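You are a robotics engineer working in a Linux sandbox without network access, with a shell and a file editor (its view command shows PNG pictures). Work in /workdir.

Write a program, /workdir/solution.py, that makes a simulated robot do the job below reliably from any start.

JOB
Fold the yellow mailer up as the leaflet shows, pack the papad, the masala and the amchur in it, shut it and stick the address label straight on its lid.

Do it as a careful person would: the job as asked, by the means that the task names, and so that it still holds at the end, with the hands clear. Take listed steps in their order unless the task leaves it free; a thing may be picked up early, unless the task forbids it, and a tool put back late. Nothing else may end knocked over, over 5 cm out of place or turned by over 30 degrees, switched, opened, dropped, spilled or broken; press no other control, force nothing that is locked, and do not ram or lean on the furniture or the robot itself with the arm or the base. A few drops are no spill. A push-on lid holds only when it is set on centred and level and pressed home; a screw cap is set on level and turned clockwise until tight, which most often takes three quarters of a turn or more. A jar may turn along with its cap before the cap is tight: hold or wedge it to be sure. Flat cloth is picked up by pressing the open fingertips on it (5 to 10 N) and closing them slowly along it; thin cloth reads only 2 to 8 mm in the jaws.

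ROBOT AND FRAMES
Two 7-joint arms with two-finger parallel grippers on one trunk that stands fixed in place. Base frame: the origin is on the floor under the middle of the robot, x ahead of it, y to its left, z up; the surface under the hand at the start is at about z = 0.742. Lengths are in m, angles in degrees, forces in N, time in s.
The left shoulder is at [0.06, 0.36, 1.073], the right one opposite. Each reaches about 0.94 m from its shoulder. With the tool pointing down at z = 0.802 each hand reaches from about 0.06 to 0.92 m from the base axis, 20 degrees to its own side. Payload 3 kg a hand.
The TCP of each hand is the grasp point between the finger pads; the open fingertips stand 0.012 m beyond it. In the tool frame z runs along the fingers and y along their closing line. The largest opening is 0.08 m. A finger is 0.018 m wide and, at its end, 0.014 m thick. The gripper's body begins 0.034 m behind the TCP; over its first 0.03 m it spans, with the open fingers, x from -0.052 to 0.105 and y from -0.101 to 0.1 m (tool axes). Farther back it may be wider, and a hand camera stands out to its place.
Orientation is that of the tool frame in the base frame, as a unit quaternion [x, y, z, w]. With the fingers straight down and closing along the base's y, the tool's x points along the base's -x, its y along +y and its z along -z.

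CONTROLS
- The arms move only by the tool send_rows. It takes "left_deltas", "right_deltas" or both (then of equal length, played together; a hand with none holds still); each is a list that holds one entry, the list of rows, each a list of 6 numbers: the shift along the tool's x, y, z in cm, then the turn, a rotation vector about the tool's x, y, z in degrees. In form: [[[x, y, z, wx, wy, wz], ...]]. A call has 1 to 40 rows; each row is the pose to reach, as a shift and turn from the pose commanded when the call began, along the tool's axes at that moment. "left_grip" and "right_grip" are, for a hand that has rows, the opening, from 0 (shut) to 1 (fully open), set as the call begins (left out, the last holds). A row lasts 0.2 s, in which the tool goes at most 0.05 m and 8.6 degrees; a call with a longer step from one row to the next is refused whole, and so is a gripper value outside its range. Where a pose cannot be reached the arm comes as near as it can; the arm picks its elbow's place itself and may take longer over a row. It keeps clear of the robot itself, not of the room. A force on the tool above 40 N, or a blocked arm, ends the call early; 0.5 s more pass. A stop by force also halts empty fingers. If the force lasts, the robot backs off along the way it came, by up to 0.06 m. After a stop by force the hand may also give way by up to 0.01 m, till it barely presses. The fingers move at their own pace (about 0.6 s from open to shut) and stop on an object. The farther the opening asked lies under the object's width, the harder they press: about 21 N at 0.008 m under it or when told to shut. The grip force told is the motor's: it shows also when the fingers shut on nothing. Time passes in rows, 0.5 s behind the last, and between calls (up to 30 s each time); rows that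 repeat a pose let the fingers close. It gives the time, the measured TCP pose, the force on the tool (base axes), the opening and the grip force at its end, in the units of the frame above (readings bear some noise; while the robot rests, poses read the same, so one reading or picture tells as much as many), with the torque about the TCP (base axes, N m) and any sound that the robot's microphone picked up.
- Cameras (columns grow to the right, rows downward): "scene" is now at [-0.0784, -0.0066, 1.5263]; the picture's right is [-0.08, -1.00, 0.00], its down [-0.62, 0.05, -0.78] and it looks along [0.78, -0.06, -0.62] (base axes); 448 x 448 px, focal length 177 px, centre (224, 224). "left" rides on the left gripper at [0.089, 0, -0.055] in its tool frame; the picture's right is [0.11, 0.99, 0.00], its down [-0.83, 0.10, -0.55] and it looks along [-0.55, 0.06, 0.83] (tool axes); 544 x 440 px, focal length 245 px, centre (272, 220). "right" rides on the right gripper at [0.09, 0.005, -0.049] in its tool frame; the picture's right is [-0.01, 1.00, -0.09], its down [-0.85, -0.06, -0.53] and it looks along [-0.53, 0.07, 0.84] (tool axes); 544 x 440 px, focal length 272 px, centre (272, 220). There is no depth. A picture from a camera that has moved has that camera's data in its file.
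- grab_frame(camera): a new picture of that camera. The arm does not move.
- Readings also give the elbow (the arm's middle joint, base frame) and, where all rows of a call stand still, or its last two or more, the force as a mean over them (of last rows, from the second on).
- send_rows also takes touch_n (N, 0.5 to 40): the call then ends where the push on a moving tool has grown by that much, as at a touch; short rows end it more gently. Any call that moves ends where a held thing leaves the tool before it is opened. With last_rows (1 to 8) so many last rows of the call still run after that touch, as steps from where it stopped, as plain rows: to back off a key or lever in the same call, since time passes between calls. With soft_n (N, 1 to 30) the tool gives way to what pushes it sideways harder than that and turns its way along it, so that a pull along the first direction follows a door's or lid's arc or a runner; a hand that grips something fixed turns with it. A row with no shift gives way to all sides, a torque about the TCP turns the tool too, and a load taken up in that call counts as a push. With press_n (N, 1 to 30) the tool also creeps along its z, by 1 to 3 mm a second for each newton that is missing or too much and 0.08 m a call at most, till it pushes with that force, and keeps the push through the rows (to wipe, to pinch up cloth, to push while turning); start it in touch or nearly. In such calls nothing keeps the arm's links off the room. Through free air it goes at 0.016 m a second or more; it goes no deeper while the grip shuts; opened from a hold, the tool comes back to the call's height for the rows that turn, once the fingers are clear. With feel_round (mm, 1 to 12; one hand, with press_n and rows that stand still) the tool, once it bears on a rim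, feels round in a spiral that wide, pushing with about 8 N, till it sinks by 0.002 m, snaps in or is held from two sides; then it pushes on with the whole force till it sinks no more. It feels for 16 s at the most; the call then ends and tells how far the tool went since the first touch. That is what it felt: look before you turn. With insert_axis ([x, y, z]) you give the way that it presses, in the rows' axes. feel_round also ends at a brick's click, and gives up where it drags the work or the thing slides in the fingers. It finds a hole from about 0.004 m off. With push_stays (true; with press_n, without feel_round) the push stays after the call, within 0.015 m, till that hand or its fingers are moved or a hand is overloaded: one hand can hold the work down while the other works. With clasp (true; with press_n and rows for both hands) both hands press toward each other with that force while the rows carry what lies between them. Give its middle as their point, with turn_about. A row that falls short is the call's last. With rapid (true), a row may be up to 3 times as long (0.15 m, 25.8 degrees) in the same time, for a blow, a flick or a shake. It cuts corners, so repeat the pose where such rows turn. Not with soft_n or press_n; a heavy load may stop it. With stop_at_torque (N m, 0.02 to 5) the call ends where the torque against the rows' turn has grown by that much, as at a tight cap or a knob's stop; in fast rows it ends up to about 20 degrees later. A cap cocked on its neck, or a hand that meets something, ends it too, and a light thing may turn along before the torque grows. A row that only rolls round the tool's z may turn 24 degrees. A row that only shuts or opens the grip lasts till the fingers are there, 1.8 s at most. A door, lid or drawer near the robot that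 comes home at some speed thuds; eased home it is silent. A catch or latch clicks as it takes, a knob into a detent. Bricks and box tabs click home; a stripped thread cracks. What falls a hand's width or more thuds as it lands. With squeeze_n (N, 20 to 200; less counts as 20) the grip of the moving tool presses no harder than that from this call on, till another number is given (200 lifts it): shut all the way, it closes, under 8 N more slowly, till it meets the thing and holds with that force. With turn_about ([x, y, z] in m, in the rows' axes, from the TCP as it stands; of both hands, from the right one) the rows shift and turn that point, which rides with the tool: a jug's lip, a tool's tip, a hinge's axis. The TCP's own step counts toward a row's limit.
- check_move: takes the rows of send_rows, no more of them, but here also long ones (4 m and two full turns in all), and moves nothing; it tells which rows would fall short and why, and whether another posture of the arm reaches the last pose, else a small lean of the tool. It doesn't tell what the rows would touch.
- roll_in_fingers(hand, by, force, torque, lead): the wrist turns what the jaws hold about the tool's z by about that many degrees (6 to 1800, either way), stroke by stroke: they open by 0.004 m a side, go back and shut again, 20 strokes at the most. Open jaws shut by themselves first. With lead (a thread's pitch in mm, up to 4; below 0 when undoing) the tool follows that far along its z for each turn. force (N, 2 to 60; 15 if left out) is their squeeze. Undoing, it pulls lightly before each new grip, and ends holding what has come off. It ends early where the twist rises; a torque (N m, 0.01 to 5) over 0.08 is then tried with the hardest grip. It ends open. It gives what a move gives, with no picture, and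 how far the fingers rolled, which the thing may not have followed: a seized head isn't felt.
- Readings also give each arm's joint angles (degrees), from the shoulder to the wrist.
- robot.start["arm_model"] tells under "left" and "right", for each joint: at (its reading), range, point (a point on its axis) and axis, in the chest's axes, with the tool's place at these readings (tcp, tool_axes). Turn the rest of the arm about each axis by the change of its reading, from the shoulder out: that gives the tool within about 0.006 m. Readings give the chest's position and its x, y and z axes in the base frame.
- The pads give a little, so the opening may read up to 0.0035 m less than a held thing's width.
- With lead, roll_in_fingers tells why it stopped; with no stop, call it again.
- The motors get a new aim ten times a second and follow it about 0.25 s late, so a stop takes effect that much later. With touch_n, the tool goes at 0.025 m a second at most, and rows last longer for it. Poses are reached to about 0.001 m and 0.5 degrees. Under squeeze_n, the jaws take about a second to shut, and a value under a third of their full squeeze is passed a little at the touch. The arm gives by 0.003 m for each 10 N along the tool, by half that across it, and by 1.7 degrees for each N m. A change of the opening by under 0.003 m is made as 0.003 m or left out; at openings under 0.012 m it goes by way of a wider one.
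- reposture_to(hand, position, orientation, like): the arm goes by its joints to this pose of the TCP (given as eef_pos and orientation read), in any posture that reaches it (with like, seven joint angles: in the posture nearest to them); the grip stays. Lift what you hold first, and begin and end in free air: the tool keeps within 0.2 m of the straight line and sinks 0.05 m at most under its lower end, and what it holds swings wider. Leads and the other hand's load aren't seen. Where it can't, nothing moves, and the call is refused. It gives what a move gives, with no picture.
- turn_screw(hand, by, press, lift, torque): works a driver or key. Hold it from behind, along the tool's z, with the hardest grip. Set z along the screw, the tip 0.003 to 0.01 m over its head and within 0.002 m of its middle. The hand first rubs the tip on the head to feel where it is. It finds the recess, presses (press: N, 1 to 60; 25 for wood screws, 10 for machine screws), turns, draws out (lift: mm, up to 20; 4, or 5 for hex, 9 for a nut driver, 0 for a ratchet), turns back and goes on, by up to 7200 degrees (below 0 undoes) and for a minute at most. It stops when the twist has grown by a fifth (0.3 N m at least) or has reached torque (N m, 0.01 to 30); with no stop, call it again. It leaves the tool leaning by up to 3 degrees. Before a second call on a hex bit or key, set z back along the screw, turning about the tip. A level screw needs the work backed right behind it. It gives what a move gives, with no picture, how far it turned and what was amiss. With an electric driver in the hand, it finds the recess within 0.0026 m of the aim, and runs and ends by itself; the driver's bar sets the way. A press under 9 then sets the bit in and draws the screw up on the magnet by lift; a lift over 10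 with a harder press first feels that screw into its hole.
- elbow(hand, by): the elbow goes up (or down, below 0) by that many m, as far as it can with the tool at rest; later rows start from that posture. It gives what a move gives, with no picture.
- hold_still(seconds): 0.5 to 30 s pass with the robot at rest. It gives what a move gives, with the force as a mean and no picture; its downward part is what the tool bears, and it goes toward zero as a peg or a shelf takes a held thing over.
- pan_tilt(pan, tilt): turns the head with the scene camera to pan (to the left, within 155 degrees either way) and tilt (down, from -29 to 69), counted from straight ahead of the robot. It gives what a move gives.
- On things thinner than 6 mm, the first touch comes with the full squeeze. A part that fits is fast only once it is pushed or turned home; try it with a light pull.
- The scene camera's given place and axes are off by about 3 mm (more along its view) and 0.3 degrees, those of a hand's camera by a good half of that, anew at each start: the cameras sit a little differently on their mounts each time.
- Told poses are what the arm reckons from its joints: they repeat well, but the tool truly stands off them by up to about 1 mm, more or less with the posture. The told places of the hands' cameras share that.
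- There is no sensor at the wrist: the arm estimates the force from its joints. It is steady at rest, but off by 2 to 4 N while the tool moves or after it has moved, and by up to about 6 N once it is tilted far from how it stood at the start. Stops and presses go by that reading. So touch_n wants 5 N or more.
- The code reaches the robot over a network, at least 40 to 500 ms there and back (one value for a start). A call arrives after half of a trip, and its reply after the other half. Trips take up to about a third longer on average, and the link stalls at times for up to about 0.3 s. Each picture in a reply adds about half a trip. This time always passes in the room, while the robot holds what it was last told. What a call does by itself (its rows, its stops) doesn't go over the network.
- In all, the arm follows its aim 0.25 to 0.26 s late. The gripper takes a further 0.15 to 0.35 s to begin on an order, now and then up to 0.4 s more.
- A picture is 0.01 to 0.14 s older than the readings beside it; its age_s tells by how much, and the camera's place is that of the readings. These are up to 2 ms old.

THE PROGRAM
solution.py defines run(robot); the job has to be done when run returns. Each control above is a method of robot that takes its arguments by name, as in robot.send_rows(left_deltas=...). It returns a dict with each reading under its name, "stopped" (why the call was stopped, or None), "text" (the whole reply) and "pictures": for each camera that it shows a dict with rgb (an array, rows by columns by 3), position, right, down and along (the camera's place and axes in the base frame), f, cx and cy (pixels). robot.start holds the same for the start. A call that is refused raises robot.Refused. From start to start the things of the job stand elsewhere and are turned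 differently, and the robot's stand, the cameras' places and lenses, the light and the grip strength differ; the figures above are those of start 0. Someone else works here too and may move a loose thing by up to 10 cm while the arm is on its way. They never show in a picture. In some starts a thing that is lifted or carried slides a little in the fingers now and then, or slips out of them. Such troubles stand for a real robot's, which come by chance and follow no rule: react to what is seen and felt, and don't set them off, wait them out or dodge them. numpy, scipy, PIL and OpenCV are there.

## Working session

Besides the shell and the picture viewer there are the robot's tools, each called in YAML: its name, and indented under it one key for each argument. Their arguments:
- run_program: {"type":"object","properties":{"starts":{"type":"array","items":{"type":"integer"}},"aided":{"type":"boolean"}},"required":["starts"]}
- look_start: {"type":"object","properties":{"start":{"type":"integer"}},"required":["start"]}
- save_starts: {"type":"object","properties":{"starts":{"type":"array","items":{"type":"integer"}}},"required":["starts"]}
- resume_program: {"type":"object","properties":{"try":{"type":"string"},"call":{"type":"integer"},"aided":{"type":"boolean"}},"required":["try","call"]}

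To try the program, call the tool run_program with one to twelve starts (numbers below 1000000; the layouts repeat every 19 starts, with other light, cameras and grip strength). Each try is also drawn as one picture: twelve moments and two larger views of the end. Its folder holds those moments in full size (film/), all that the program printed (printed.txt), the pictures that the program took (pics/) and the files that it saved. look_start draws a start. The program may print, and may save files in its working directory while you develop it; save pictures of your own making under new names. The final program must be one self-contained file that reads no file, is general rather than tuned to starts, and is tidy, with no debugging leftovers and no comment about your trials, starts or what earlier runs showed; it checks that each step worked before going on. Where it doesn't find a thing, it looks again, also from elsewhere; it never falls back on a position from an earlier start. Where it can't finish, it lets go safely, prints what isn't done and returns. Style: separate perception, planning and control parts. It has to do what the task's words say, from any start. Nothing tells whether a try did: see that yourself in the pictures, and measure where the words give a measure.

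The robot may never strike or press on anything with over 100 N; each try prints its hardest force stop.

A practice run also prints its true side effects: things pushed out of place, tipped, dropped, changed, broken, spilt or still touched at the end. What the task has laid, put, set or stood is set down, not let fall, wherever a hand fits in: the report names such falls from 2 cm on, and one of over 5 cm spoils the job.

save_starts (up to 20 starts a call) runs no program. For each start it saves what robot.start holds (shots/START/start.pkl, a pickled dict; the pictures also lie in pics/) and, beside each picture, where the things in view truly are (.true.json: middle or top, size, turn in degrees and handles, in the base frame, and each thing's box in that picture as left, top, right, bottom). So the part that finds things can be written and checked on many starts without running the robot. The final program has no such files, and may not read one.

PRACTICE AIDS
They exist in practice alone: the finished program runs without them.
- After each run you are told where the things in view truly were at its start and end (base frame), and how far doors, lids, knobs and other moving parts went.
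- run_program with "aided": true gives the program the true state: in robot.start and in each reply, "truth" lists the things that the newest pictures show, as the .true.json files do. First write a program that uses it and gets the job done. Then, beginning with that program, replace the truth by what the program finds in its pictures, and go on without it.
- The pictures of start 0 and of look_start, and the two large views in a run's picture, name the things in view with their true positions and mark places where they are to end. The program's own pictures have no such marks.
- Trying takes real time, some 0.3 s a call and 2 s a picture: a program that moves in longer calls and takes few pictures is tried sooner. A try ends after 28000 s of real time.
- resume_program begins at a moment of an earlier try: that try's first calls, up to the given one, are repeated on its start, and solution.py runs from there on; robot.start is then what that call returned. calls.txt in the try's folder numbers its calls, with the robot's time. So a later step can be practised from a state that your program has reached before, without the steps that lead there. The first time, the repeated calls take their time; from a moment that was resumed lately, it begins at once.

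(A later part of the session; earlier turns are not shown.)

```bash
cd /workdir && wc -l src/*.py && cat src/a_geometry.py src/b_fit.py
```

```text
   264 src/a_geometry.py
   256 src/b_fit.py
   189 src/c_room.py
   212 src/d_1folds.py
   203 src/d_2layout.py
   157 src/d_3pack.py
   158 src/e_arms.py
   602 src/f_job.py
    15 src/g_run.py
  2056 total
"""Folds a roll-end mailer, packs three cartons in it, shuts it and sticks the address label on.

The file has four parts: geometry, perception, planning and control.
Lengths are in metres, angles in degrees, forces in newtons.
"""
import contextlib
import copy
import itertools
import math
import re
from dataclasses import dataclass, field, replace
from functools import partial

import cv2
import numpy as np
from scipy.spatial.distance import cdist
from scipy.spatial.transform import Rotation

# ======================================================================================
# Geometry
# ======================================================================================

HANDS = ('left', 'right')
CAMERAS = HANDS + ('scene',)
OTHER = {'left': 'right', 'right': 'left'}
SIGN = {'left': -1, 'right': 1}     # the side of the mailer (its u axis) on which a hand works
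TIP = 0.0127                        # from the TCP to the end of the fingers
FINGER = 0.014                      # thickness of a finger
JAWS = 0.08                         # widest opening
CARD = 0.003                        # thickness of the mailer's card
RIM = 0.0066                        # width of the strip on top of a double wall
UP = np.array([0., 0., 1.])
DOWN = np.diag([-1., 1., -1.])
SQUARE = np.array([[-1, -1], [1, -1], [1, 1], [-1, 1]]) / 2


def unit(v):
    v = np.asarray(v, float)
    return v / np.maximum(np.linalg.norm(v, axis=-1, keepdims=True), 1e-12)


def cs(angle):
    return math.cos(math.radians(angle)), math.sin(math.radians(angle))


def wrap(angle, period=360):
    return (angle + period / 2) % period - period / 2


def turn(vector):
    """The rotation matrix of a rotation vector given in degrees."""
    size = math.hypot(*vector)
    if size < 1e-9:
        return np.eye(3)
    x, y, z = (part / size for part in vector)
    cross = np.array([[0, -z, y], [z, 0, -x], [-y, x, 0]])
    c, s = cs(size)
    return np.eye(3) + s * cross + (1 - c) * cross @ cross


def rz(angle):
    return turn((0, 0, angle))


def tool_axes(pose):
    """A hand's pose is [x, y, z, yaw, lean toward x, lean toward y]; these are its tool axes."""
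    return turn((-pose[5], pose[4], 0)) @ rz(pose[3]) @ DOWN


def pose_of(position, axes, near_yaw):
    up = -axes[:, 2]
    lean = unit(up[:2]) * math.degrees(math.atan2(math.hypot(*up[:2]), up[2]))
    upright = turn((lean[1], -lean[0], 0)) @ axes @ DOWN
    yaw = math.degrees(math.atan2(upright[1, 0], upright[0, 0]))
    return np.array([*position, near_yaw + wrap(yaw - near_yaw), *lean])


def tip_pose(point, yaw, lean=(0, 0), offset=(0, 0, 0)):
    """The pose that brings the middle of the fingers' end, plus an offset in tool axes, to a point."""
    pose = np.array([0, 0, 0, yaw, *lean], float)
    pose[:3] = point - tool_axes(pose) @ (np.add(offset, (0, 0, TIP)))
    return pose


def tip_of(pose):
    return pose[:3] + tool_axes(pose)[:, 2] * TIP


def shifted(pose, by):
    return pose + np.r_[by, 0, 0, 0]


def raised(pose, by):
    return shifted(pose, by * UP)


def shoulder(hand):
    return np.array([0.06, -0.36 * SIGN[hand]])


def bearing(hand, point):
    """The direction from a shoulder to a point: the yaw at which that hand's wrist is not rolled."""
    x, y = point[:2] - shoulder(hand)
    return math.degrees(math.atan2(y, x))


def lift(flat, z):
    """Points of the plane, at a height."""
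    flat = np.asarray(flat, float)
    return np.concatenate([flat, np.full(flat.shape[:-1] + (1,), z)], -1)


def hand_balls(pose, opening):
    """Balls (middle and radius) that cover a hand."""
    balls = [(0, s * (opening / 2 + y), z, r) for s in (-1, 1) for y, z, r in ((.007, .003, .015), (.017, -.022, .019))]
    balls += [(0, y, -0.066, 0.037) for y in (-0.072, -0.036, 0, 0.036, 0.072)]
    balls += [(-0.04, 0, -0.063, 0.026), (0.055, 0, -0.085, 0.016), (0.094, 0, -0.063, 0.024)]
    balls += [(0, 0, -z, 0.052) for z in (0.13, 0.18, 0.23)]
    balls = np.array(balls)
    balls[:, :3] = balls[:, :3] @ tool_axes(pose).T + pose[:3]
    return balls


class ArmModel:
    """The kinematics of one arm."""

    def __init__(self, told, chest):
        self.zero, self.range = np.array(told['at']), np.array(told['range'])
        self.points = np.array(told['point'] + [told['tcp']]) + chest
        self.axes, self.tool = unit(told['axis']), np.array(told['tool_axes']).T

    def place(self, joints):
        """The places of the joints and the TCP, the joints' axes, and the tool's axes."""
        turned, shift, points, axes = np.eye(3), np.zeros(3), [], []
        for point, axis, angle in zip(self.points, self.axes, joints - self.zero):
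            points.append(turned @ point + shift)
            axes.append(turned @ axis)
            step = turn(axis * angle)
            turned, shift = turned @ step, shift + turned @ (point - step @ point)
        return np.array(points + [turned @ self.points[-1] + shift]), np.array(axes), turned @ self.tool

    def reach(self, pose, joints, elbow=None):
        """The joint angles nearest to `joints` that give a pose, or None.

        `elbow` is how far the elbow is to stand to the left of the line from the shoulder to the wrist.
        """
        for _ in range(40):
            points, axes, tool = self.place(joints)
            error = np.r_[pose[:3] - points[-1], Rotation.from_matrix(tool_axes(pose) @ tool.T).as_rotvec()]
            slope = np.vstack([np.cross(axes, points[-1] - points[:-1]).T, axes.T])
            if elbow is not None:
                left = unit(np.cross(UP, points[5] - points[0]))
                error = np.r_[error, elbow - (points[3] - points[0]) @ left]
                slope = np.vstack([slope, np.cross(axes, points[3] - points[:-1]) @ left * (np.arange(7) < 3)])
            if np.abs(error).max() < 1e-3:
                return joints
            step = np.degrees(slope.T @ np.linalg.solve(slope @ slope.T + 1e-4 * np.eye(len(error)), error))
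            joints = np.clip(joints + step * min(1, 25 / np.abs(step).max()), *self.range.T)
        return None

    def balls(self, joints):
        """Balls that cover the arm from the shoulder to the wrist."""
        points = self.place(joints)[0]
        return lift(np.vstack([np.linspace(points[0], points[3], 5), np.linspace(points[3], points[5], 8)[1:]]), 0.08)


@dataclass
class Block:
    """An upright cuboid: the middle of its foot, its turn and its size."""
    x: float
    y: float
    z: float
    yaw: float
    length: float
    width: float
    height: float

    @property
    def origin(self):
        return np.array([self.x, self.y, self.z])

    def to_base(self, points):
        return np.asarray(points, float) @ rz(self.yaw).T + self.origin

    def to_local(self, points):
        return (np.asarray(points, float) - self.origin) @ rz(self.yaw)

    def corners(self, z=0.):
        return self.to_base(lift(SQUARE * (self.length, self.width), z))

    def gap(self, points):
        """How far points of the plane lie outside the footprint; negative inside."""
        out = np.abs((points[..., :2] - (self.x, self.y)) @ rz(self.yaw)[:2, :2]) - (self.length / 2, self.width / 2)
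        return np.linalg.norm(np.maximum(out, 0), axis=-1) + np.minimum(out.max(-1), 0)

    def slabs(self):
        """Name -> (outline half way through the thickness, vector from there to one face)."""
        return {'body': (self.corners(self.height / 2), UP * self.height / 2)}

    def get(self, name):
        return getattr(self, name)

    def but(self, **values):
        return replace(self, **values)


@dataclass
class Mailer(Block):
    """The mailer: its floor and its hinge angles. Its u axis points right, its v axis toward the lid."""
    angles: dict = field(default_factory=dict)

    def get(self, name):
        return getattr(self, name) if hasattr(self, name) else self.angles.get(name, 0.)

    def but(self, **values):
        hinges = {name: values.pop(name) for name in list(values) if not hasattr(self, name)}
        return replace(self, angles={**self.angles, **hinges}, **values)

    def pattern(self):
        """Panel name -> (parent, point on its hinge, direction away from it, outline) on the flat blank."""
        a, b, h = self.length / 2, self.width / 2, self.height
        wing, flap, ear = h - 0.0095, 0.9 * h - 0.002, 0.9 * b + 0.001
        e, w, f = a - 0.003, a - 0.0105, a - 0.0153
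        v1, v2 = b + h, 3 * b + h - 0.002
        u1, u2, u3 = a + h, a + h + RIM, a + 2 * h + RIM - 0.002

        def band(u, low, high):
            return [(-u, low), (u, low), (u, high), (-u, high)]

        corner = [(f + 0.025 * (c - 1), v2 + flap + 0.025 * (s - 1)) for c, s in map(cs, (0, 22.5, 45, 67.5, 90))]
        panels = {
            'floor': (None, (0, 0), (1, 0), band(a, -b, b)),
            'front': ('floor', (0, -b), (0, -1), band(e, 0.0004 - v1, -b)),
            'back': ('floor', (0, b), (0, 1), band(e, b, v1)),
            'lid': ('back', (0, v1), (0, 1), band(w, v1, v2)),
            'flap': ('lid', (0, v2), (0, 1), [(-f, v2), (f, v2)] + corner + [(-u, v) for u, v in corner[::-1]])}
        ear_shape = [(e, b + 0.002), (e + ear - 0.004, b + 0.0025), (e + ear, b + 0.0065), (e + ear, b + 0.69 * h),
                     (e + 0.47 * ear, v1 - 0.004), (e, v1 - 0.003)]
        curve = [(0, 0.003), (0.2, 0.005), (0.45, 0.012), (0.7, 0.024), (0.88, 0.036), (1, 0.047)]
        wing_shape = [(w + k * wing, v1 + d) for k, d in curve] + [(w + wing, v2 - 0.0075 - wing / 3), (w, v2 - 0.0075)]
        for side, s in SIGN.items():
            def add(name, parent, hinge, shape, t=1):
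                panels[f'{side}_{name}'] = parent, (s * hinge, 0), (s, 0), [(s * u, t * v) for u, v in shape][::s * t]
            add('outer', 'floor', a, [(a, -b - 0.0015), (u1, -b - 0.0015), (u1, b + 0.0015), (a, b + 0.0015)])
            add('rim', side + '_outer', u1, [(u1, CARD - b), (u2, CARD - b), (u2, b - CARD), (u1, b - CARD)])
            add('inner', side + '_rim', u2, [(u2, CARD - b), (u3, 0.006 - b), (u3, b - 0.006), (u2, b - CARD)])
            add('front_ear', 'front', e, ear_shape, -1)
            add('back_ear', 'back', e, ear_shape)
            add('wing', 'lid', w, wing_shape)
        return panels

    def carried_by(self, name):
        """A panel and all that hang on it."""
        return sum((self.carried_by(other) for other, (parent, *_) in self.pattern().items() if parent == name), [name])

    def slabs(self):
        placed, out = {None: (rz(self.yaw), self.origin)}, {}
        for name, (parent, at, away, outline) in self.pattern().items():
            axes, origin = placed[parent]
            at = np.array([*at, CARD / 2])
            fold = turn((self.get(name) * away[1], -self.get(name) * away[0], 0))
            axes, origin = placed[name] = axes @ fold, origin + axes @ (at - fold @ at)
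            out[name] = lift(outline, CARD / 2) @ axes.T + origin, axes[:, 2] * CARD / 2
        return out


# ======================================================================================
# Perception
# ======================================================================================

MOUNT_SPREAD = np.array([0.002, 0.002, 0.003, 0.2, 0.2, 0.2])   # how far a camera may sit off its told place


class View:
    """A picture with its camera; `mount` corrects the camera's told place, `robot` are balls that hide things."""

    def __init__(self, camera, picture, mount=None, robot=None):
        self.camera = camera
        self.rgb = cv2.GaussianBlur(np.asarray(picture['rgb'], np.float32), (0, 0), 0.6)
        self.focal = picture['f']
        self.centre = np.array([picture['cx'], picture['cy']]) - 0.5
        self.told = np.array(picture['position']), np.array([picture[key] for key in ('right', 'down', 'along')])
        self.mount = np.zeros(6) if mount is None else mount
        self.robot = np.zeros((0, 4)) if robot is None else robot

    @property
    def eye(self):
        return self.told[0] + self.mount[:3] @ self.told[1]

    def within(self, origin, axes):
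        """The same view for points that are given in another frame."""
        view = copy.copy(self)
        view.told = (self.told[0] - origin) @ axes, self.told[1] @ axes
        view.robot = np.c_[(self.robot[:, :3] - origin) @ axes, self.robot[:, 3]]
        return view

    def pixels(self, points, nudge=0):
        mount = self.mount + nudge
        seen = ((points - self.told[0]) @ self.told[1].T - mount[:3]) @ turn(mount[3:])
        return self.centre + self.focal * seen[..., :2] / np.maximum(seen[..., 2:], 1e-3)

    def shows(self, points):
        """Which points lie in the picture and not behind the robot."""
        at = self.pixels(points)
        clear = np.all((at > 3) & (at < np.array(self.rgb.shape[1::-1]) - 4), -1)
        rays, far = unit(points - self.eye), np.linalg.norm(points - self.eye, axis=-1)
        for ball in self.robot:
            middle = ball[:3] - self.eye
            if np.linalg.norm(middle) > ball[3] + 0.02:
                along = rays @ middle
                clear &= (along < 0) | (along > far) | (middle @ middle - along ** 2 > ball[3] ** 2)
        return clear

    def sample(self, at):
        if not at.size:
            return np.zeros(at.shape[:-1] + (3,))
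        rows = np.clip(at, -9, 9999).astype(np.float32).reshape(-1, at.shape[-2], 2)
        colours = cv2.remap(self.rgb, rows, None, cv2.INTER_LINEAR, borderMode=cv2.BORDER_REPLICATE)
        return colours.reshape(at.shape[:-1] + (3,))

    def colours(self, points):
        return self.sample(self.pixels(points))


def plane_grid(low, high, cell):
    axes = [np.arange(a, b, cell) for a, b in zip(low, high)]
    return np.stack(np.meshgrid(*axes, indexing='ij'), -1)


def slab_corners(model):
    """The corners of all slabs: first those of one face, then those of the other."""
    slabs = model.slabs().values()
    return np.vstack([outline + side * half for side in (1, -1) for outline, half in slabs])


def first_hit(slabs, eye, points):
    """For each slab and point, where the ray from the eye meets the slab (1 is at the point)."""
    rays, hits = points - eye, []
    for outline, half in slabs:
        sides = rays @ np.cross(outline - eye, np.roll(outline, -1, 0) - eye).T
        reach = (outline[0] - eye) @ half / (rays @ half + 1e-15)
        hits.append(np.where((np.all(sides > 0, -1) | np.all(sides < 0, -1)) & (reach > 0), reach, np.inf))
    return np.array(hits)


class Contour:
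    """Points along the edges that one view shows of a model: its silhouette, and other edges that are no creases."""

    def __init__(self, model, view, spacing, only=None):
        self.view = view
        names, slabs = np.array(list(model.slabs())), list(model.slabs().values())
        sizes = [len(outline) for outline, _ in slabs]
        middle = np.vstack([outline for outline, _ in slabs])
        follower = np.concatenate([np.roll(np.arange(n), -1) + at - n for n, at in zip(sizes, np.cumsum(sizes))])
        counts = (np.linalg.norm(middle[follower] - middle, axis=1) / spacing).astype(int)
        start = np.repeat(np.arange(len(middle)), counts)
        end, slab = follower[start], np.repeat(np.arange(len(slabs)), sizes)[start]
        share = np.concatenate([(np.arange(n) + 0.5) / max(n, 1) for n in counts])[:, None]
        half = np.array([half for _, half in slabs])[slab]
        along = unit(middle[end] - middle[start])
        points = middle[start] + share * (middle[end] - middle[start])
        to_eye = unit(view.eye - points)
        cut = (cdist(points, points) + (slab[:, None] == slab)).min(1) > 0.55 * spacing
        facing = np.sum(unit(half) * to_eye, 1)
        side = np.sign(facing)
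        points = points + side[:, None] * half
        beyond = 0.004 * unit(np.cross(along, to_eye)) * side[:, None]
        hits = first_hit(slabs, view.eye, np.array([points + share * beyond for share in (-0.5, 0.3, 1)]))
        hits[slab, :, np.arange(len(slab))] = np.inf
        inside, outside = hits[:, 0].min(0), hits[:, 1:].min((0, 1))
        keep = view.shows(points) & (np.abs(facing) > 0.12) & (inside > 1) & (np.isinf(outside) | cut & (outside > 1))
        if only is not None:
            keep &= np.isin(names[slab], only)
        other_face = len(middle) * (side < 0)
        self.start, self.end = (start + other_face)[keep], (end + other_face)[keep]
        self.share, self.facing, self.names = share[keep], side[keep, None], names[slab][keep]
        self.points, self.beyond = points[keep], beyond[keep]

    def pixels(self, corners, nudge=0, further=0):
        return self.view.pixels(corners[self.start] + (self.share + further) * (corners[self.end] - corners[self.start]),
                                nudge)

    def match(self, corners, tone, reach):
        """Looks across each edge point for a drop in tone. Returns pixels, normals, offsets and weights."""
        at = self.pixels(corners)
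        along = unit(self.pixels(corners, further=0.01) - at)
        normal = np.c_[-along[:, 1], along[:, 0]] * self.facing
        steps = np.arange(-2.5 * reach - 2, 2.5 * reach + 2.01, 0.5)
        line = at[:, None] + steps[:, None] * normal[:, None]
        colours = np.mean([self.view.sample(line + k * along[:, None]) for k in (-1.2, 0, 1.2)], 0)
        drop, steps = np.maximum(tone(self.view, colours), 0), steps[2:-2]
        peak = np.zeros_like(drop, bool)
        peak[:, 1:-1] = (drop[:, 1:-1] > drop[:, :-2]) & (drop[:, 1:-1] >= drop[:, 2:])
        before, after = np.roll(drop, 1, 1), np.roll(drop, -1, 1)
        place = steps + 0.25 * peak * (after - before) / (2 * drop - before - after + 1e-9)
        votes = peak * drop ** 3 / (1 + drop ** 3) * np.sqrt(drop / (drop.max(1, keepdims=True) + 1e-9))
        votes = votes * np.exp(-0.5 * (place / reach) ** 2)
        return at, normal, (votes * place).sum(1) / (votes.sum(1) + 1e-9), votes.max(1)


def fit_edges(model, spreads, views, tone, reaches=(8, 5, 3, 2, 1.3, 1, 1), spacing=0.005, only=None, mounts=()):
    """Moves the values named in `spreads` till the model's edges lie on those in the views.

    The mounts of the cameras named in `mounts` are corrected too, in place.
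    Returns the model and, for each slab, how well each of its visible edge points was found (0 to 1).
    """
    names, spread = list(spreads), np.array(list(spreads.values()))
    moved = np.zeros(len(names) + 6 * len(mounts))
    for reach in reaches:
        corners = slab_corners(model)
        varied = [slab_corners(model.but(**{name: model.get(name) + 0.01 * spreads[name]})) for name in names]
        normal_matrix, pull, found = np.eye(len(moved)), -moved, {}
        for view in views:
            contour = Contour(model, view, spacing, only)
            if not len(contour.start):
                continue
            at, normal, offset, weight = contour.match(corners, tone, reach)
            changed = [contour.pixels(other) for other in varied]
            for camera in mounts:
                changed += [contour.pixels(corners, nudge * (camera == view.camera))
                            for nudge in np.diag(0.01 * MOUNT_SPREAD)]
            slope = np.sum((np.array(changed) - at) * normal, -1) / 0.01
            normal_matrix += slope * weight @ slope.T / (reach + 1) ** 2
            pull += slope * weight @ offset / (reach + 1) ** 2
            for name in set(contour.names):
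                found.setdefault(name, []).extend(weight[contour.names == name])
        step = np.linalg.solve(normal_matrix, pull)
        moved += step
        model = model.but(**{name: model.get(name) + by for name, by in zip(names, step[:len(names)] * spread)})
        for camera, by in zip(mounts, step[len(names):].reshape(-1, 6)):
            next(view for view in views if view.camera == camera).mount[:] += by * MOUNT_SPREAD
    return model, found


def quality(found, least=40):
    weights = sum(found.values(), [])
    return sum(weights) / max(len(weights), least)


def falls(values):
    return values[:, :-4] - values[:, 4:]


def card_tone(rgb):
    return np.maximum(np.minimum(rgb[..., 0], rgb[..., 1]) - 0.65 * rgb[..., 2], 0) + 15


def blank_edge(view, colours):
    tone = card_tone(colours) + 0.3 * colours[..., 1]
    return falls(tone) / (0.1 * tone.mean(1, keepdims=True))


def find_blank(view, guess, spreads):
    """Searches a view for the flat blank at any place and turn. Returns it and the quality of the match."""
    cell, half = 0.005, 64
    grid = plane_grid((0.0, -0.95), (1.3, 0.75), cell)
    points = lift(grid, guess.z + CARD)
    slope = np.stack(np.gradient(cv2.GaussianBlur(np.log(card_tone(view.colours(points))), (0, 0), 1)), -1)
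    slope *= (view.shows(points) / (np.linalg.norm(slope, axis=-1) + 0.08))[..., None]
    slope = cv2.GaussianBlur(slope.astype(np.float32), (0, 0), 2)
    tries = []
    for yaw in range(0, 360, 6):
        shape = np.zeros((2 * half + 1,) * 2, np.float32)
        for outline, _ in guess.but(x=0, y=0, yaw=yaw).slabs().values():
            cv2.fillConvexPoly(shape, np.round(outline[:, 1::-1] / cell + half).astype(np.int32), 1)
        score = cv2.matchTemplate(slope, np.stack(np.gradient(shape), -1), cv2.TM_CCORR)
        row, column = np.unravel_index(score.argmax(), score.shape)
        tries.append((score.max(), *grid[row + half, column + half], wrap(yaw)))
    fits = [fit_edges(guess.but(x=x, y=y, yaw=yaw), spreads, [view], blank_edge)
            for _, x, y, yaw in sorted(tries)[-4:]]
    return max(((model, quality(found, 200)) for model, found in fits), key=lambda fit: fit[1])


SPRINGY = ['front', 'back', 'lid', 'flap'] + [f'{side}_{part}' for side in HANDS for part in ('front_ear', 'back_ear', 'wing')]


def card_edge(view, colours):
    yellow = np.maximum(colours[..., :2].min(-1) - colours[..., 2], 0) + 30
    return np.maximum(blank_edge(view, colours), falls(yellow) / (0.2 * yellow.mean(1, keepdims=True)))


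def search_place(box, views, reach=0.112, swing=36):
    """The place, within a distance and a turn of where the mailer was, at which its outline shows best."""
    shifts = lift(plane_grid((-reach, -reach), (reach + 1e-4,) * 2, 0.008).reshape(-1, 1, 2), 0)
    turns, scores = np.arange(-swing, swing + 1, 4), 0
    for view in views:
        contour = Contour(box, view, 0.012)
        pairs = contour.points + np.array([-2, 2])[:, None, None, None] * contour.beyond - box.origin
        tones = np.log([card_tone(view.colours(pairs @ rz(angle).T + box.origin + shifts)) + 20 for angle in turns])
        scores = scores + np.clip(tones[:, 0] - tones[:, 1], -0.5, 0.5).sum(-1)
    angle, shift = np.unravel_index(scores.argmax(), scores.shape)
    return box.but(x=box.x + shifts[shift, 0, 0], y=box.y + shifts[shift, 0, 1], yaw=box.yaw + turns[angle])


def any_edge(view, colours):
    return np.linalg.norm(falls(colours), axis=-1) / (0.06 * np.linalg.norm(colours.mean(1, keepdims=True), axis=-1) + 3)


def panel_quality(box, views, name):
    """How well the edges show of a panel and of all that hangs on it."""
    corners, panels = slab_corners(box), box.carried_by(name)
    weights = np.concatenate([Contour(box, view, 0.005, panels).match(corners, any_edge, 1.5)[3] for view in views])
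    return (weights.sum() + 4) / (len(weights) + 10)


def fit_mailer(box, views, loose=()):
    """Fits the mailer's place and hinges. Those named in `loose` are searched for if they are not where they should be."""
    spreads = dict(x=0.005, y=0.005, yaw=3, **dict.fromkeys(SPRINGY, 4))
    box, found = fit_edges(box, spreads, views, card_edge, (5, 3, 2, 1.3, 1))
    for name in loose:
        if panel_quality(box, views, name) < 0.58:
            turned = [box.but(**{name: angle}) for angle in range(0, 111, 5)]
            box, found = fit_mailer(max(turned, key=lambda model: panel_quality(model, views, name)), views)
    return box, found


def follow_mailer(box, views, loose):
    """Finds the mailer again, even if it has been moved. Returns it and the quality of the match."""
    fits = [fit_mailer(guess, views, loose) for guess in (box, search_place(box, views))]
    return max(((model, quality(found, 150)) for model, found in fits), key=lambda fit: fit[1])
```

```bash
cd /workdir && cat src/c_room.py
```

```text
CARTONS = {'papad': (27, 0.085), 'masala': (120, 0.075), 'amchur': (7, 0.059)}      # hue, usual length
CARTON_WIDTH, CARTON_HEIGHT = 0.04, 0.0195
LABEL_SIZE = (0.05, 0.075, 0.0004)
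FEEDER_SIZE = (0.12, 0.118, 0.075)
LEAFLET_SIZE = (0.42, 0.16, 0.24)


@dataclass
class Room:
    """What stays where it is. The v axis of each points away from the robot."""
    table: Block
    leaflet: Block
    feeder: Block


def mosaic(views, points, feature):
    """The mean of a feature over the views that show each point, and whether any does."""
    shown = [view.shows(points) for view in views]
    total = sum(feature(view.colours(points)) * seen for view, seen in zip(views, shown))
    count = np.sum(shown, 0)
    return (total / np.maximum(count, 1)).astype(np.float32), (count > 0).astype(np.float32)


def patch_mean(values, seen, cell, yaw, middle, size):
    """For every cell, the mean over a rectangle set off from it; and the share of that rectangle in view."""
    half = int((math.hypot(*middle) + math.hypot(*size) / 2) / cell) + 1
    near = plane_grid((-half, -half), (half + 1, half + 1), 1) * cell
    inside = np.clip(0.5 - Block(*rz(yaw)[:2, :2] @ middle, 0, yaw, *size, 0).gap(near) / cell, 0, 1)
    kernel = (inside / inside.sum()).astype(np.float32)
    share = cv2.filter2D(seen, -1, kernel, borderType=cv2.BORDER_CONSTANT)
    return cv2.filter2D(values * seen, -1, kernel, borderType=cv2.BORDER_CONSTANT) / np.maximum(share, 1e-3), share


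def best_place(grid, yaws, score):
    """The greatest score(yaw) over a grid: (score, x, y, yaw)."""
    scores = ((score(yaw), yaw) for yaw in yaws)
    return max((values.max(), *grid.reshape(-1, 2)[values.argmax()], yaw) for values, yaw in scores)


def whiteness(rgb):
    return rgb.min(-1)


def warmth(rgb):
    return (rgb[..., 0] - rgb[..., 2]) / (rgb[..., 0] + 30)


def find_table(views, blank):
    """The wooden top: its front edge and its two ends."""
    def step(frame, points, inward):
        rise, count = 0, 0
        for view in views:
            inner, outer = (frame.to_base(lift(points + side * 0.008 * np.array(inward), 0)) for side in (1, -1))
            seen = view.shows(inner) & view.shows(outer)
            rise += (np.clip(warmth(view.colours(inner)) - warmth(view.colours(outer)), -0.12, 0.12) * seen).sum(1)
            count += seen.sum(1)
        return np.convolve(rise / np.maximum(count, points.shape[1]), np.ones(5), 'same')

    fronts, ends = plane_grid((-0.34, -0.45), (0, 0.45), 0.003)[:, ::6, ::-1], []
    scores = [(step(blank.but(yaw=yaw), fronts, (0, 1)), yaw) for yaw in np.arange(-120, -60, 0.75)]
    score, yaw = max(scores, key=lambda pair: pair[0].max())
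    front, frame = fronts[score.argmax(), 0, 1], blank.but(yaw=yaw)
    for side in (-1, 1):
        points = plane_grid((0.28, front + 0.02), (0.75, front + 0.35), 0.003)[:, ::4] * (side, 1)
        ends.append(points[step(frame, points, (-side, 0)).argmax(), 0, 0])
    return Block(*frame.to_base((np.mean(ends), front + 0.3, 0)), yaw, ends[1] - ends[0], 0.6, 0)


def find_leaflet(views, table):
    """The leaflet and its stand, by the line where its white foot meets the table."""
    cell, (length, depth, _) = 0.005, LEAFLET_SIZE
    grid = plane_grid((-0.5, -0.05), (0.5, 0.28), cell)
    white, seen = mosaic(views, table.to_base(lift(grid, 0)), lambda rgb: np.log(whiteness(rgb) + 30))

    def score(yaw):
        paper, wood = (patch_mean(white, seen, cell, yaw, (0, v), (length, 0.016)) for v in (0.01, -0.01))
        return (paper[0] - wood[0]) * np.minimum(paper[1], wood[1])

    _, u, v, yaw = best_place(grid, range(-24, 25, 2), score)
    return Block(*table.to_base((u, v, 0) + rz(yaw) @ (0, depth / 2, 0)), table.yaw + yaw, *LEAFLET_SIZE)


def label_edge(view, colours):
    return falls(whiteness(colours)) / 15


def fit_label(views, label, reaches=(4, 3, 2, 1.3, 1)):
    label, found = fit_edges(label, dict(x=0.008, y=0.008, yaw=8), views, label_edge, reaches, 0.003)
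    return label, quality(found)


def find_held_label(view, ahead):
    """The label in the fingers, in a frame whose origin is at the fingertips and whose v axis runs along them."""
    guesses = [Block(*rz(yaw) @ (0, ahead, 0), yaw, *LABEL_SIZE) for yaw in range(-24, 25, 8)]
    return max((fit_label([view], guess) for guess in guesses), key=lambda fit: fit[1])


def find_label(views, table):
    """The white label on its dark feeder. Returns it and the quality of the match."""
    cell, z = 0.004, table.z + FEEDER_SIZE[2]
    grid = plane_grid((-0.6, -0.4), (0.6, 0.35), cell)
    points = table.to_base(lift(grid, FEEDER_SIZE[2]))
    white, seen = mosaic(views, points, lambda rgb: np.log(whiteness(rgb) + 30))
    dark, _ = mosaic(views, points, lambda rgb: np.log(np.maximum(2 * rgb[..., 0] - rgb[..., 2], 0) + 30))

    def score(yaw):
        paper, share = patch_mean(white, seen, cell, yaw, (0, 0), LABEL_SIZE[:2])
        around = [patch_mean(dark, seen, cell, yaw, *part) for part in (
            ((0, 0.068), (0.11, 0.055)), ((-0.042, 0.02), (0.028, 0.05)), ((0.042, 0.02), (0.028, 0.05)))]
        return (paper - np.max([mean for mean, _ in around], 0)) * share * np.min([part for _, part in around], 0)

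    _, u, v, yaw = best_place(grid, range(0, 360, 8), score)
    return fit_label(views, Block(*table.to_base((u, v, 0))[:2], z, wrap(table.yaw + yaw), *LABEL_SIZE))


def feeder_under(label):
    return Block(*label.to_base((0, 0.045, -FEEDER_SIZE[2])), label.yaw, *FEEDER_SIZE)


def hue_of(rgb):
    """Hue and saturation."""
    hsv = cv2.cvtColor(np.float32(rgb).reshape(1, -1, 3), cv2.COLOR_RGB2HSV).reshape(np.shape(rgb))
    return hsv[..., 0], hsv[..., 1]


def carton_colour(view, carton):
    spots = [(u * carton.length, v * carton.width, carton.height) for u in (-.33, -.28, .28, .33) for v in (-.36, .36)]
    return np.median(view.colours(carton.to_base(spots)), 0)


def fit_carton(views, carton):
    """Fits a carton's top face, which is of one colour but for its white name strip."""
    def edge(view, colours):
        paint = carton_colour(view, carton)
        white = whiteness(view.colours(carton.to_base(np.linspace((-.02, -.005, 0), (.02, .005, 0)) + UP * carton.height)))
        unlike = np.linalg.norm(colours - paint, axis=-1) / np.linalg.norm(paint)
        inside = np.maximum(np.exp(-unlike / 0.6), 1.5 * whiteness(colours) / white.max() - 0.3)
        sharp = np.linalg.norm(falls(colours), axis=-1) / (0.08 * np.linalg.norm(paint))
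        before = np.pad(inside, ((0, 0), (2, 0)), 'edge')[:, :-6]
        after = np.pad(inside, ((0, 0), (0, 2)), 'edge')[:, 6:]
        return sharp * np.clip((np.minimum(before, 0.9) - after) / 0.1, 0, 1)

    spreads = dict(x=0.008, y=0.008, yaw=8, length=0.008, width=0.003)
    carton, found = fit_edges(carton, spreads, views, edge, (5, 3, 2, 1.3, 1), 0.002)
    return carton, quality(found)


def find_cartons(views, table, obstacles=(), middle=None, reach=0.16, floor=0.):
    """Cartons that lie flat, on the whole table or round a place: name -> Block."""
    cell = 0.002
    if middle is None:
        grid = plane_grid(table.corners().min(0)[:2], table.corners().max(0)[:2], cell)
    else:
        grid = plane_grid(middle[:2] - reach, middle[:2] + reach, cell)
    points = lift(grid, table.z + floor + CARTON_HEIGHT)
    white, seen = mosaic(views, points, whiteness)
    yaws, ridges = range(0, 180, 10), []
    for yaw in yaws:
        strip, *sides = (patch_mean(white, seen, cell, yaw, (0, v), (0.07, 0.011)) for v in (0, -0.014, 0.014))
        ridges.append(np.min([(strip[0] - mean) * share for mean, share in sides], 0) * strip[1])
    ridge = np.max(ridges, 0) * (table.gap(grid) < 0)
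    for obstacle in obstacles:
        ridge *= obstacle.gap(grid) > 0.015
    matches = []
    for _ in range(6):
        at = np.unravel_index(ridge.argmax(), ridge.shape)
        if ridge[at] < 20:
            break
        strength = min(ridge[at] / 50, 1)
        guess = Block(*grid[at], table.z + floor, yaws[np.argmax(np.array(ridges)[:, at[0], at[1]])], 0.06,
                      CARTON_WIDTH, CARTON_HEIGHT)
        ridge *= guess.gap(grid) > 0.018
        showing = [view for view in views if view.shows(guess.corners(CARTON_HEIGHT)).sum() > 2]
        if not showing:
            continue
        hue, saturation = hue_of(np.mean([carton_colour(view, guess) for view in showing], 0))
        for name, (usual_hue, length) in CARTONS.items():
            miss = abs(wrap(hue - usual_hue)) / (40 if name == 'masala' else 20)
            if miss < 1 and saturation > 0.3:
                carton, fit = fit_carton(showing, guess.but(length=length))
                score = fit * strength - 0.3 * miss ** 2 - 0.2 * ((carton.length - length) / 0.015) ** 2
                matches.append((score, name, carton))
    cartons = {}
    for score, name, carton in sorted(matches, key=lambda match: -match[0]):
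        if score > 0.25 and name not in cartons and all(other.gap(carton.origin) > 0 for other in cartons.values()):
            cartons[name] = carton
    return cartons
```

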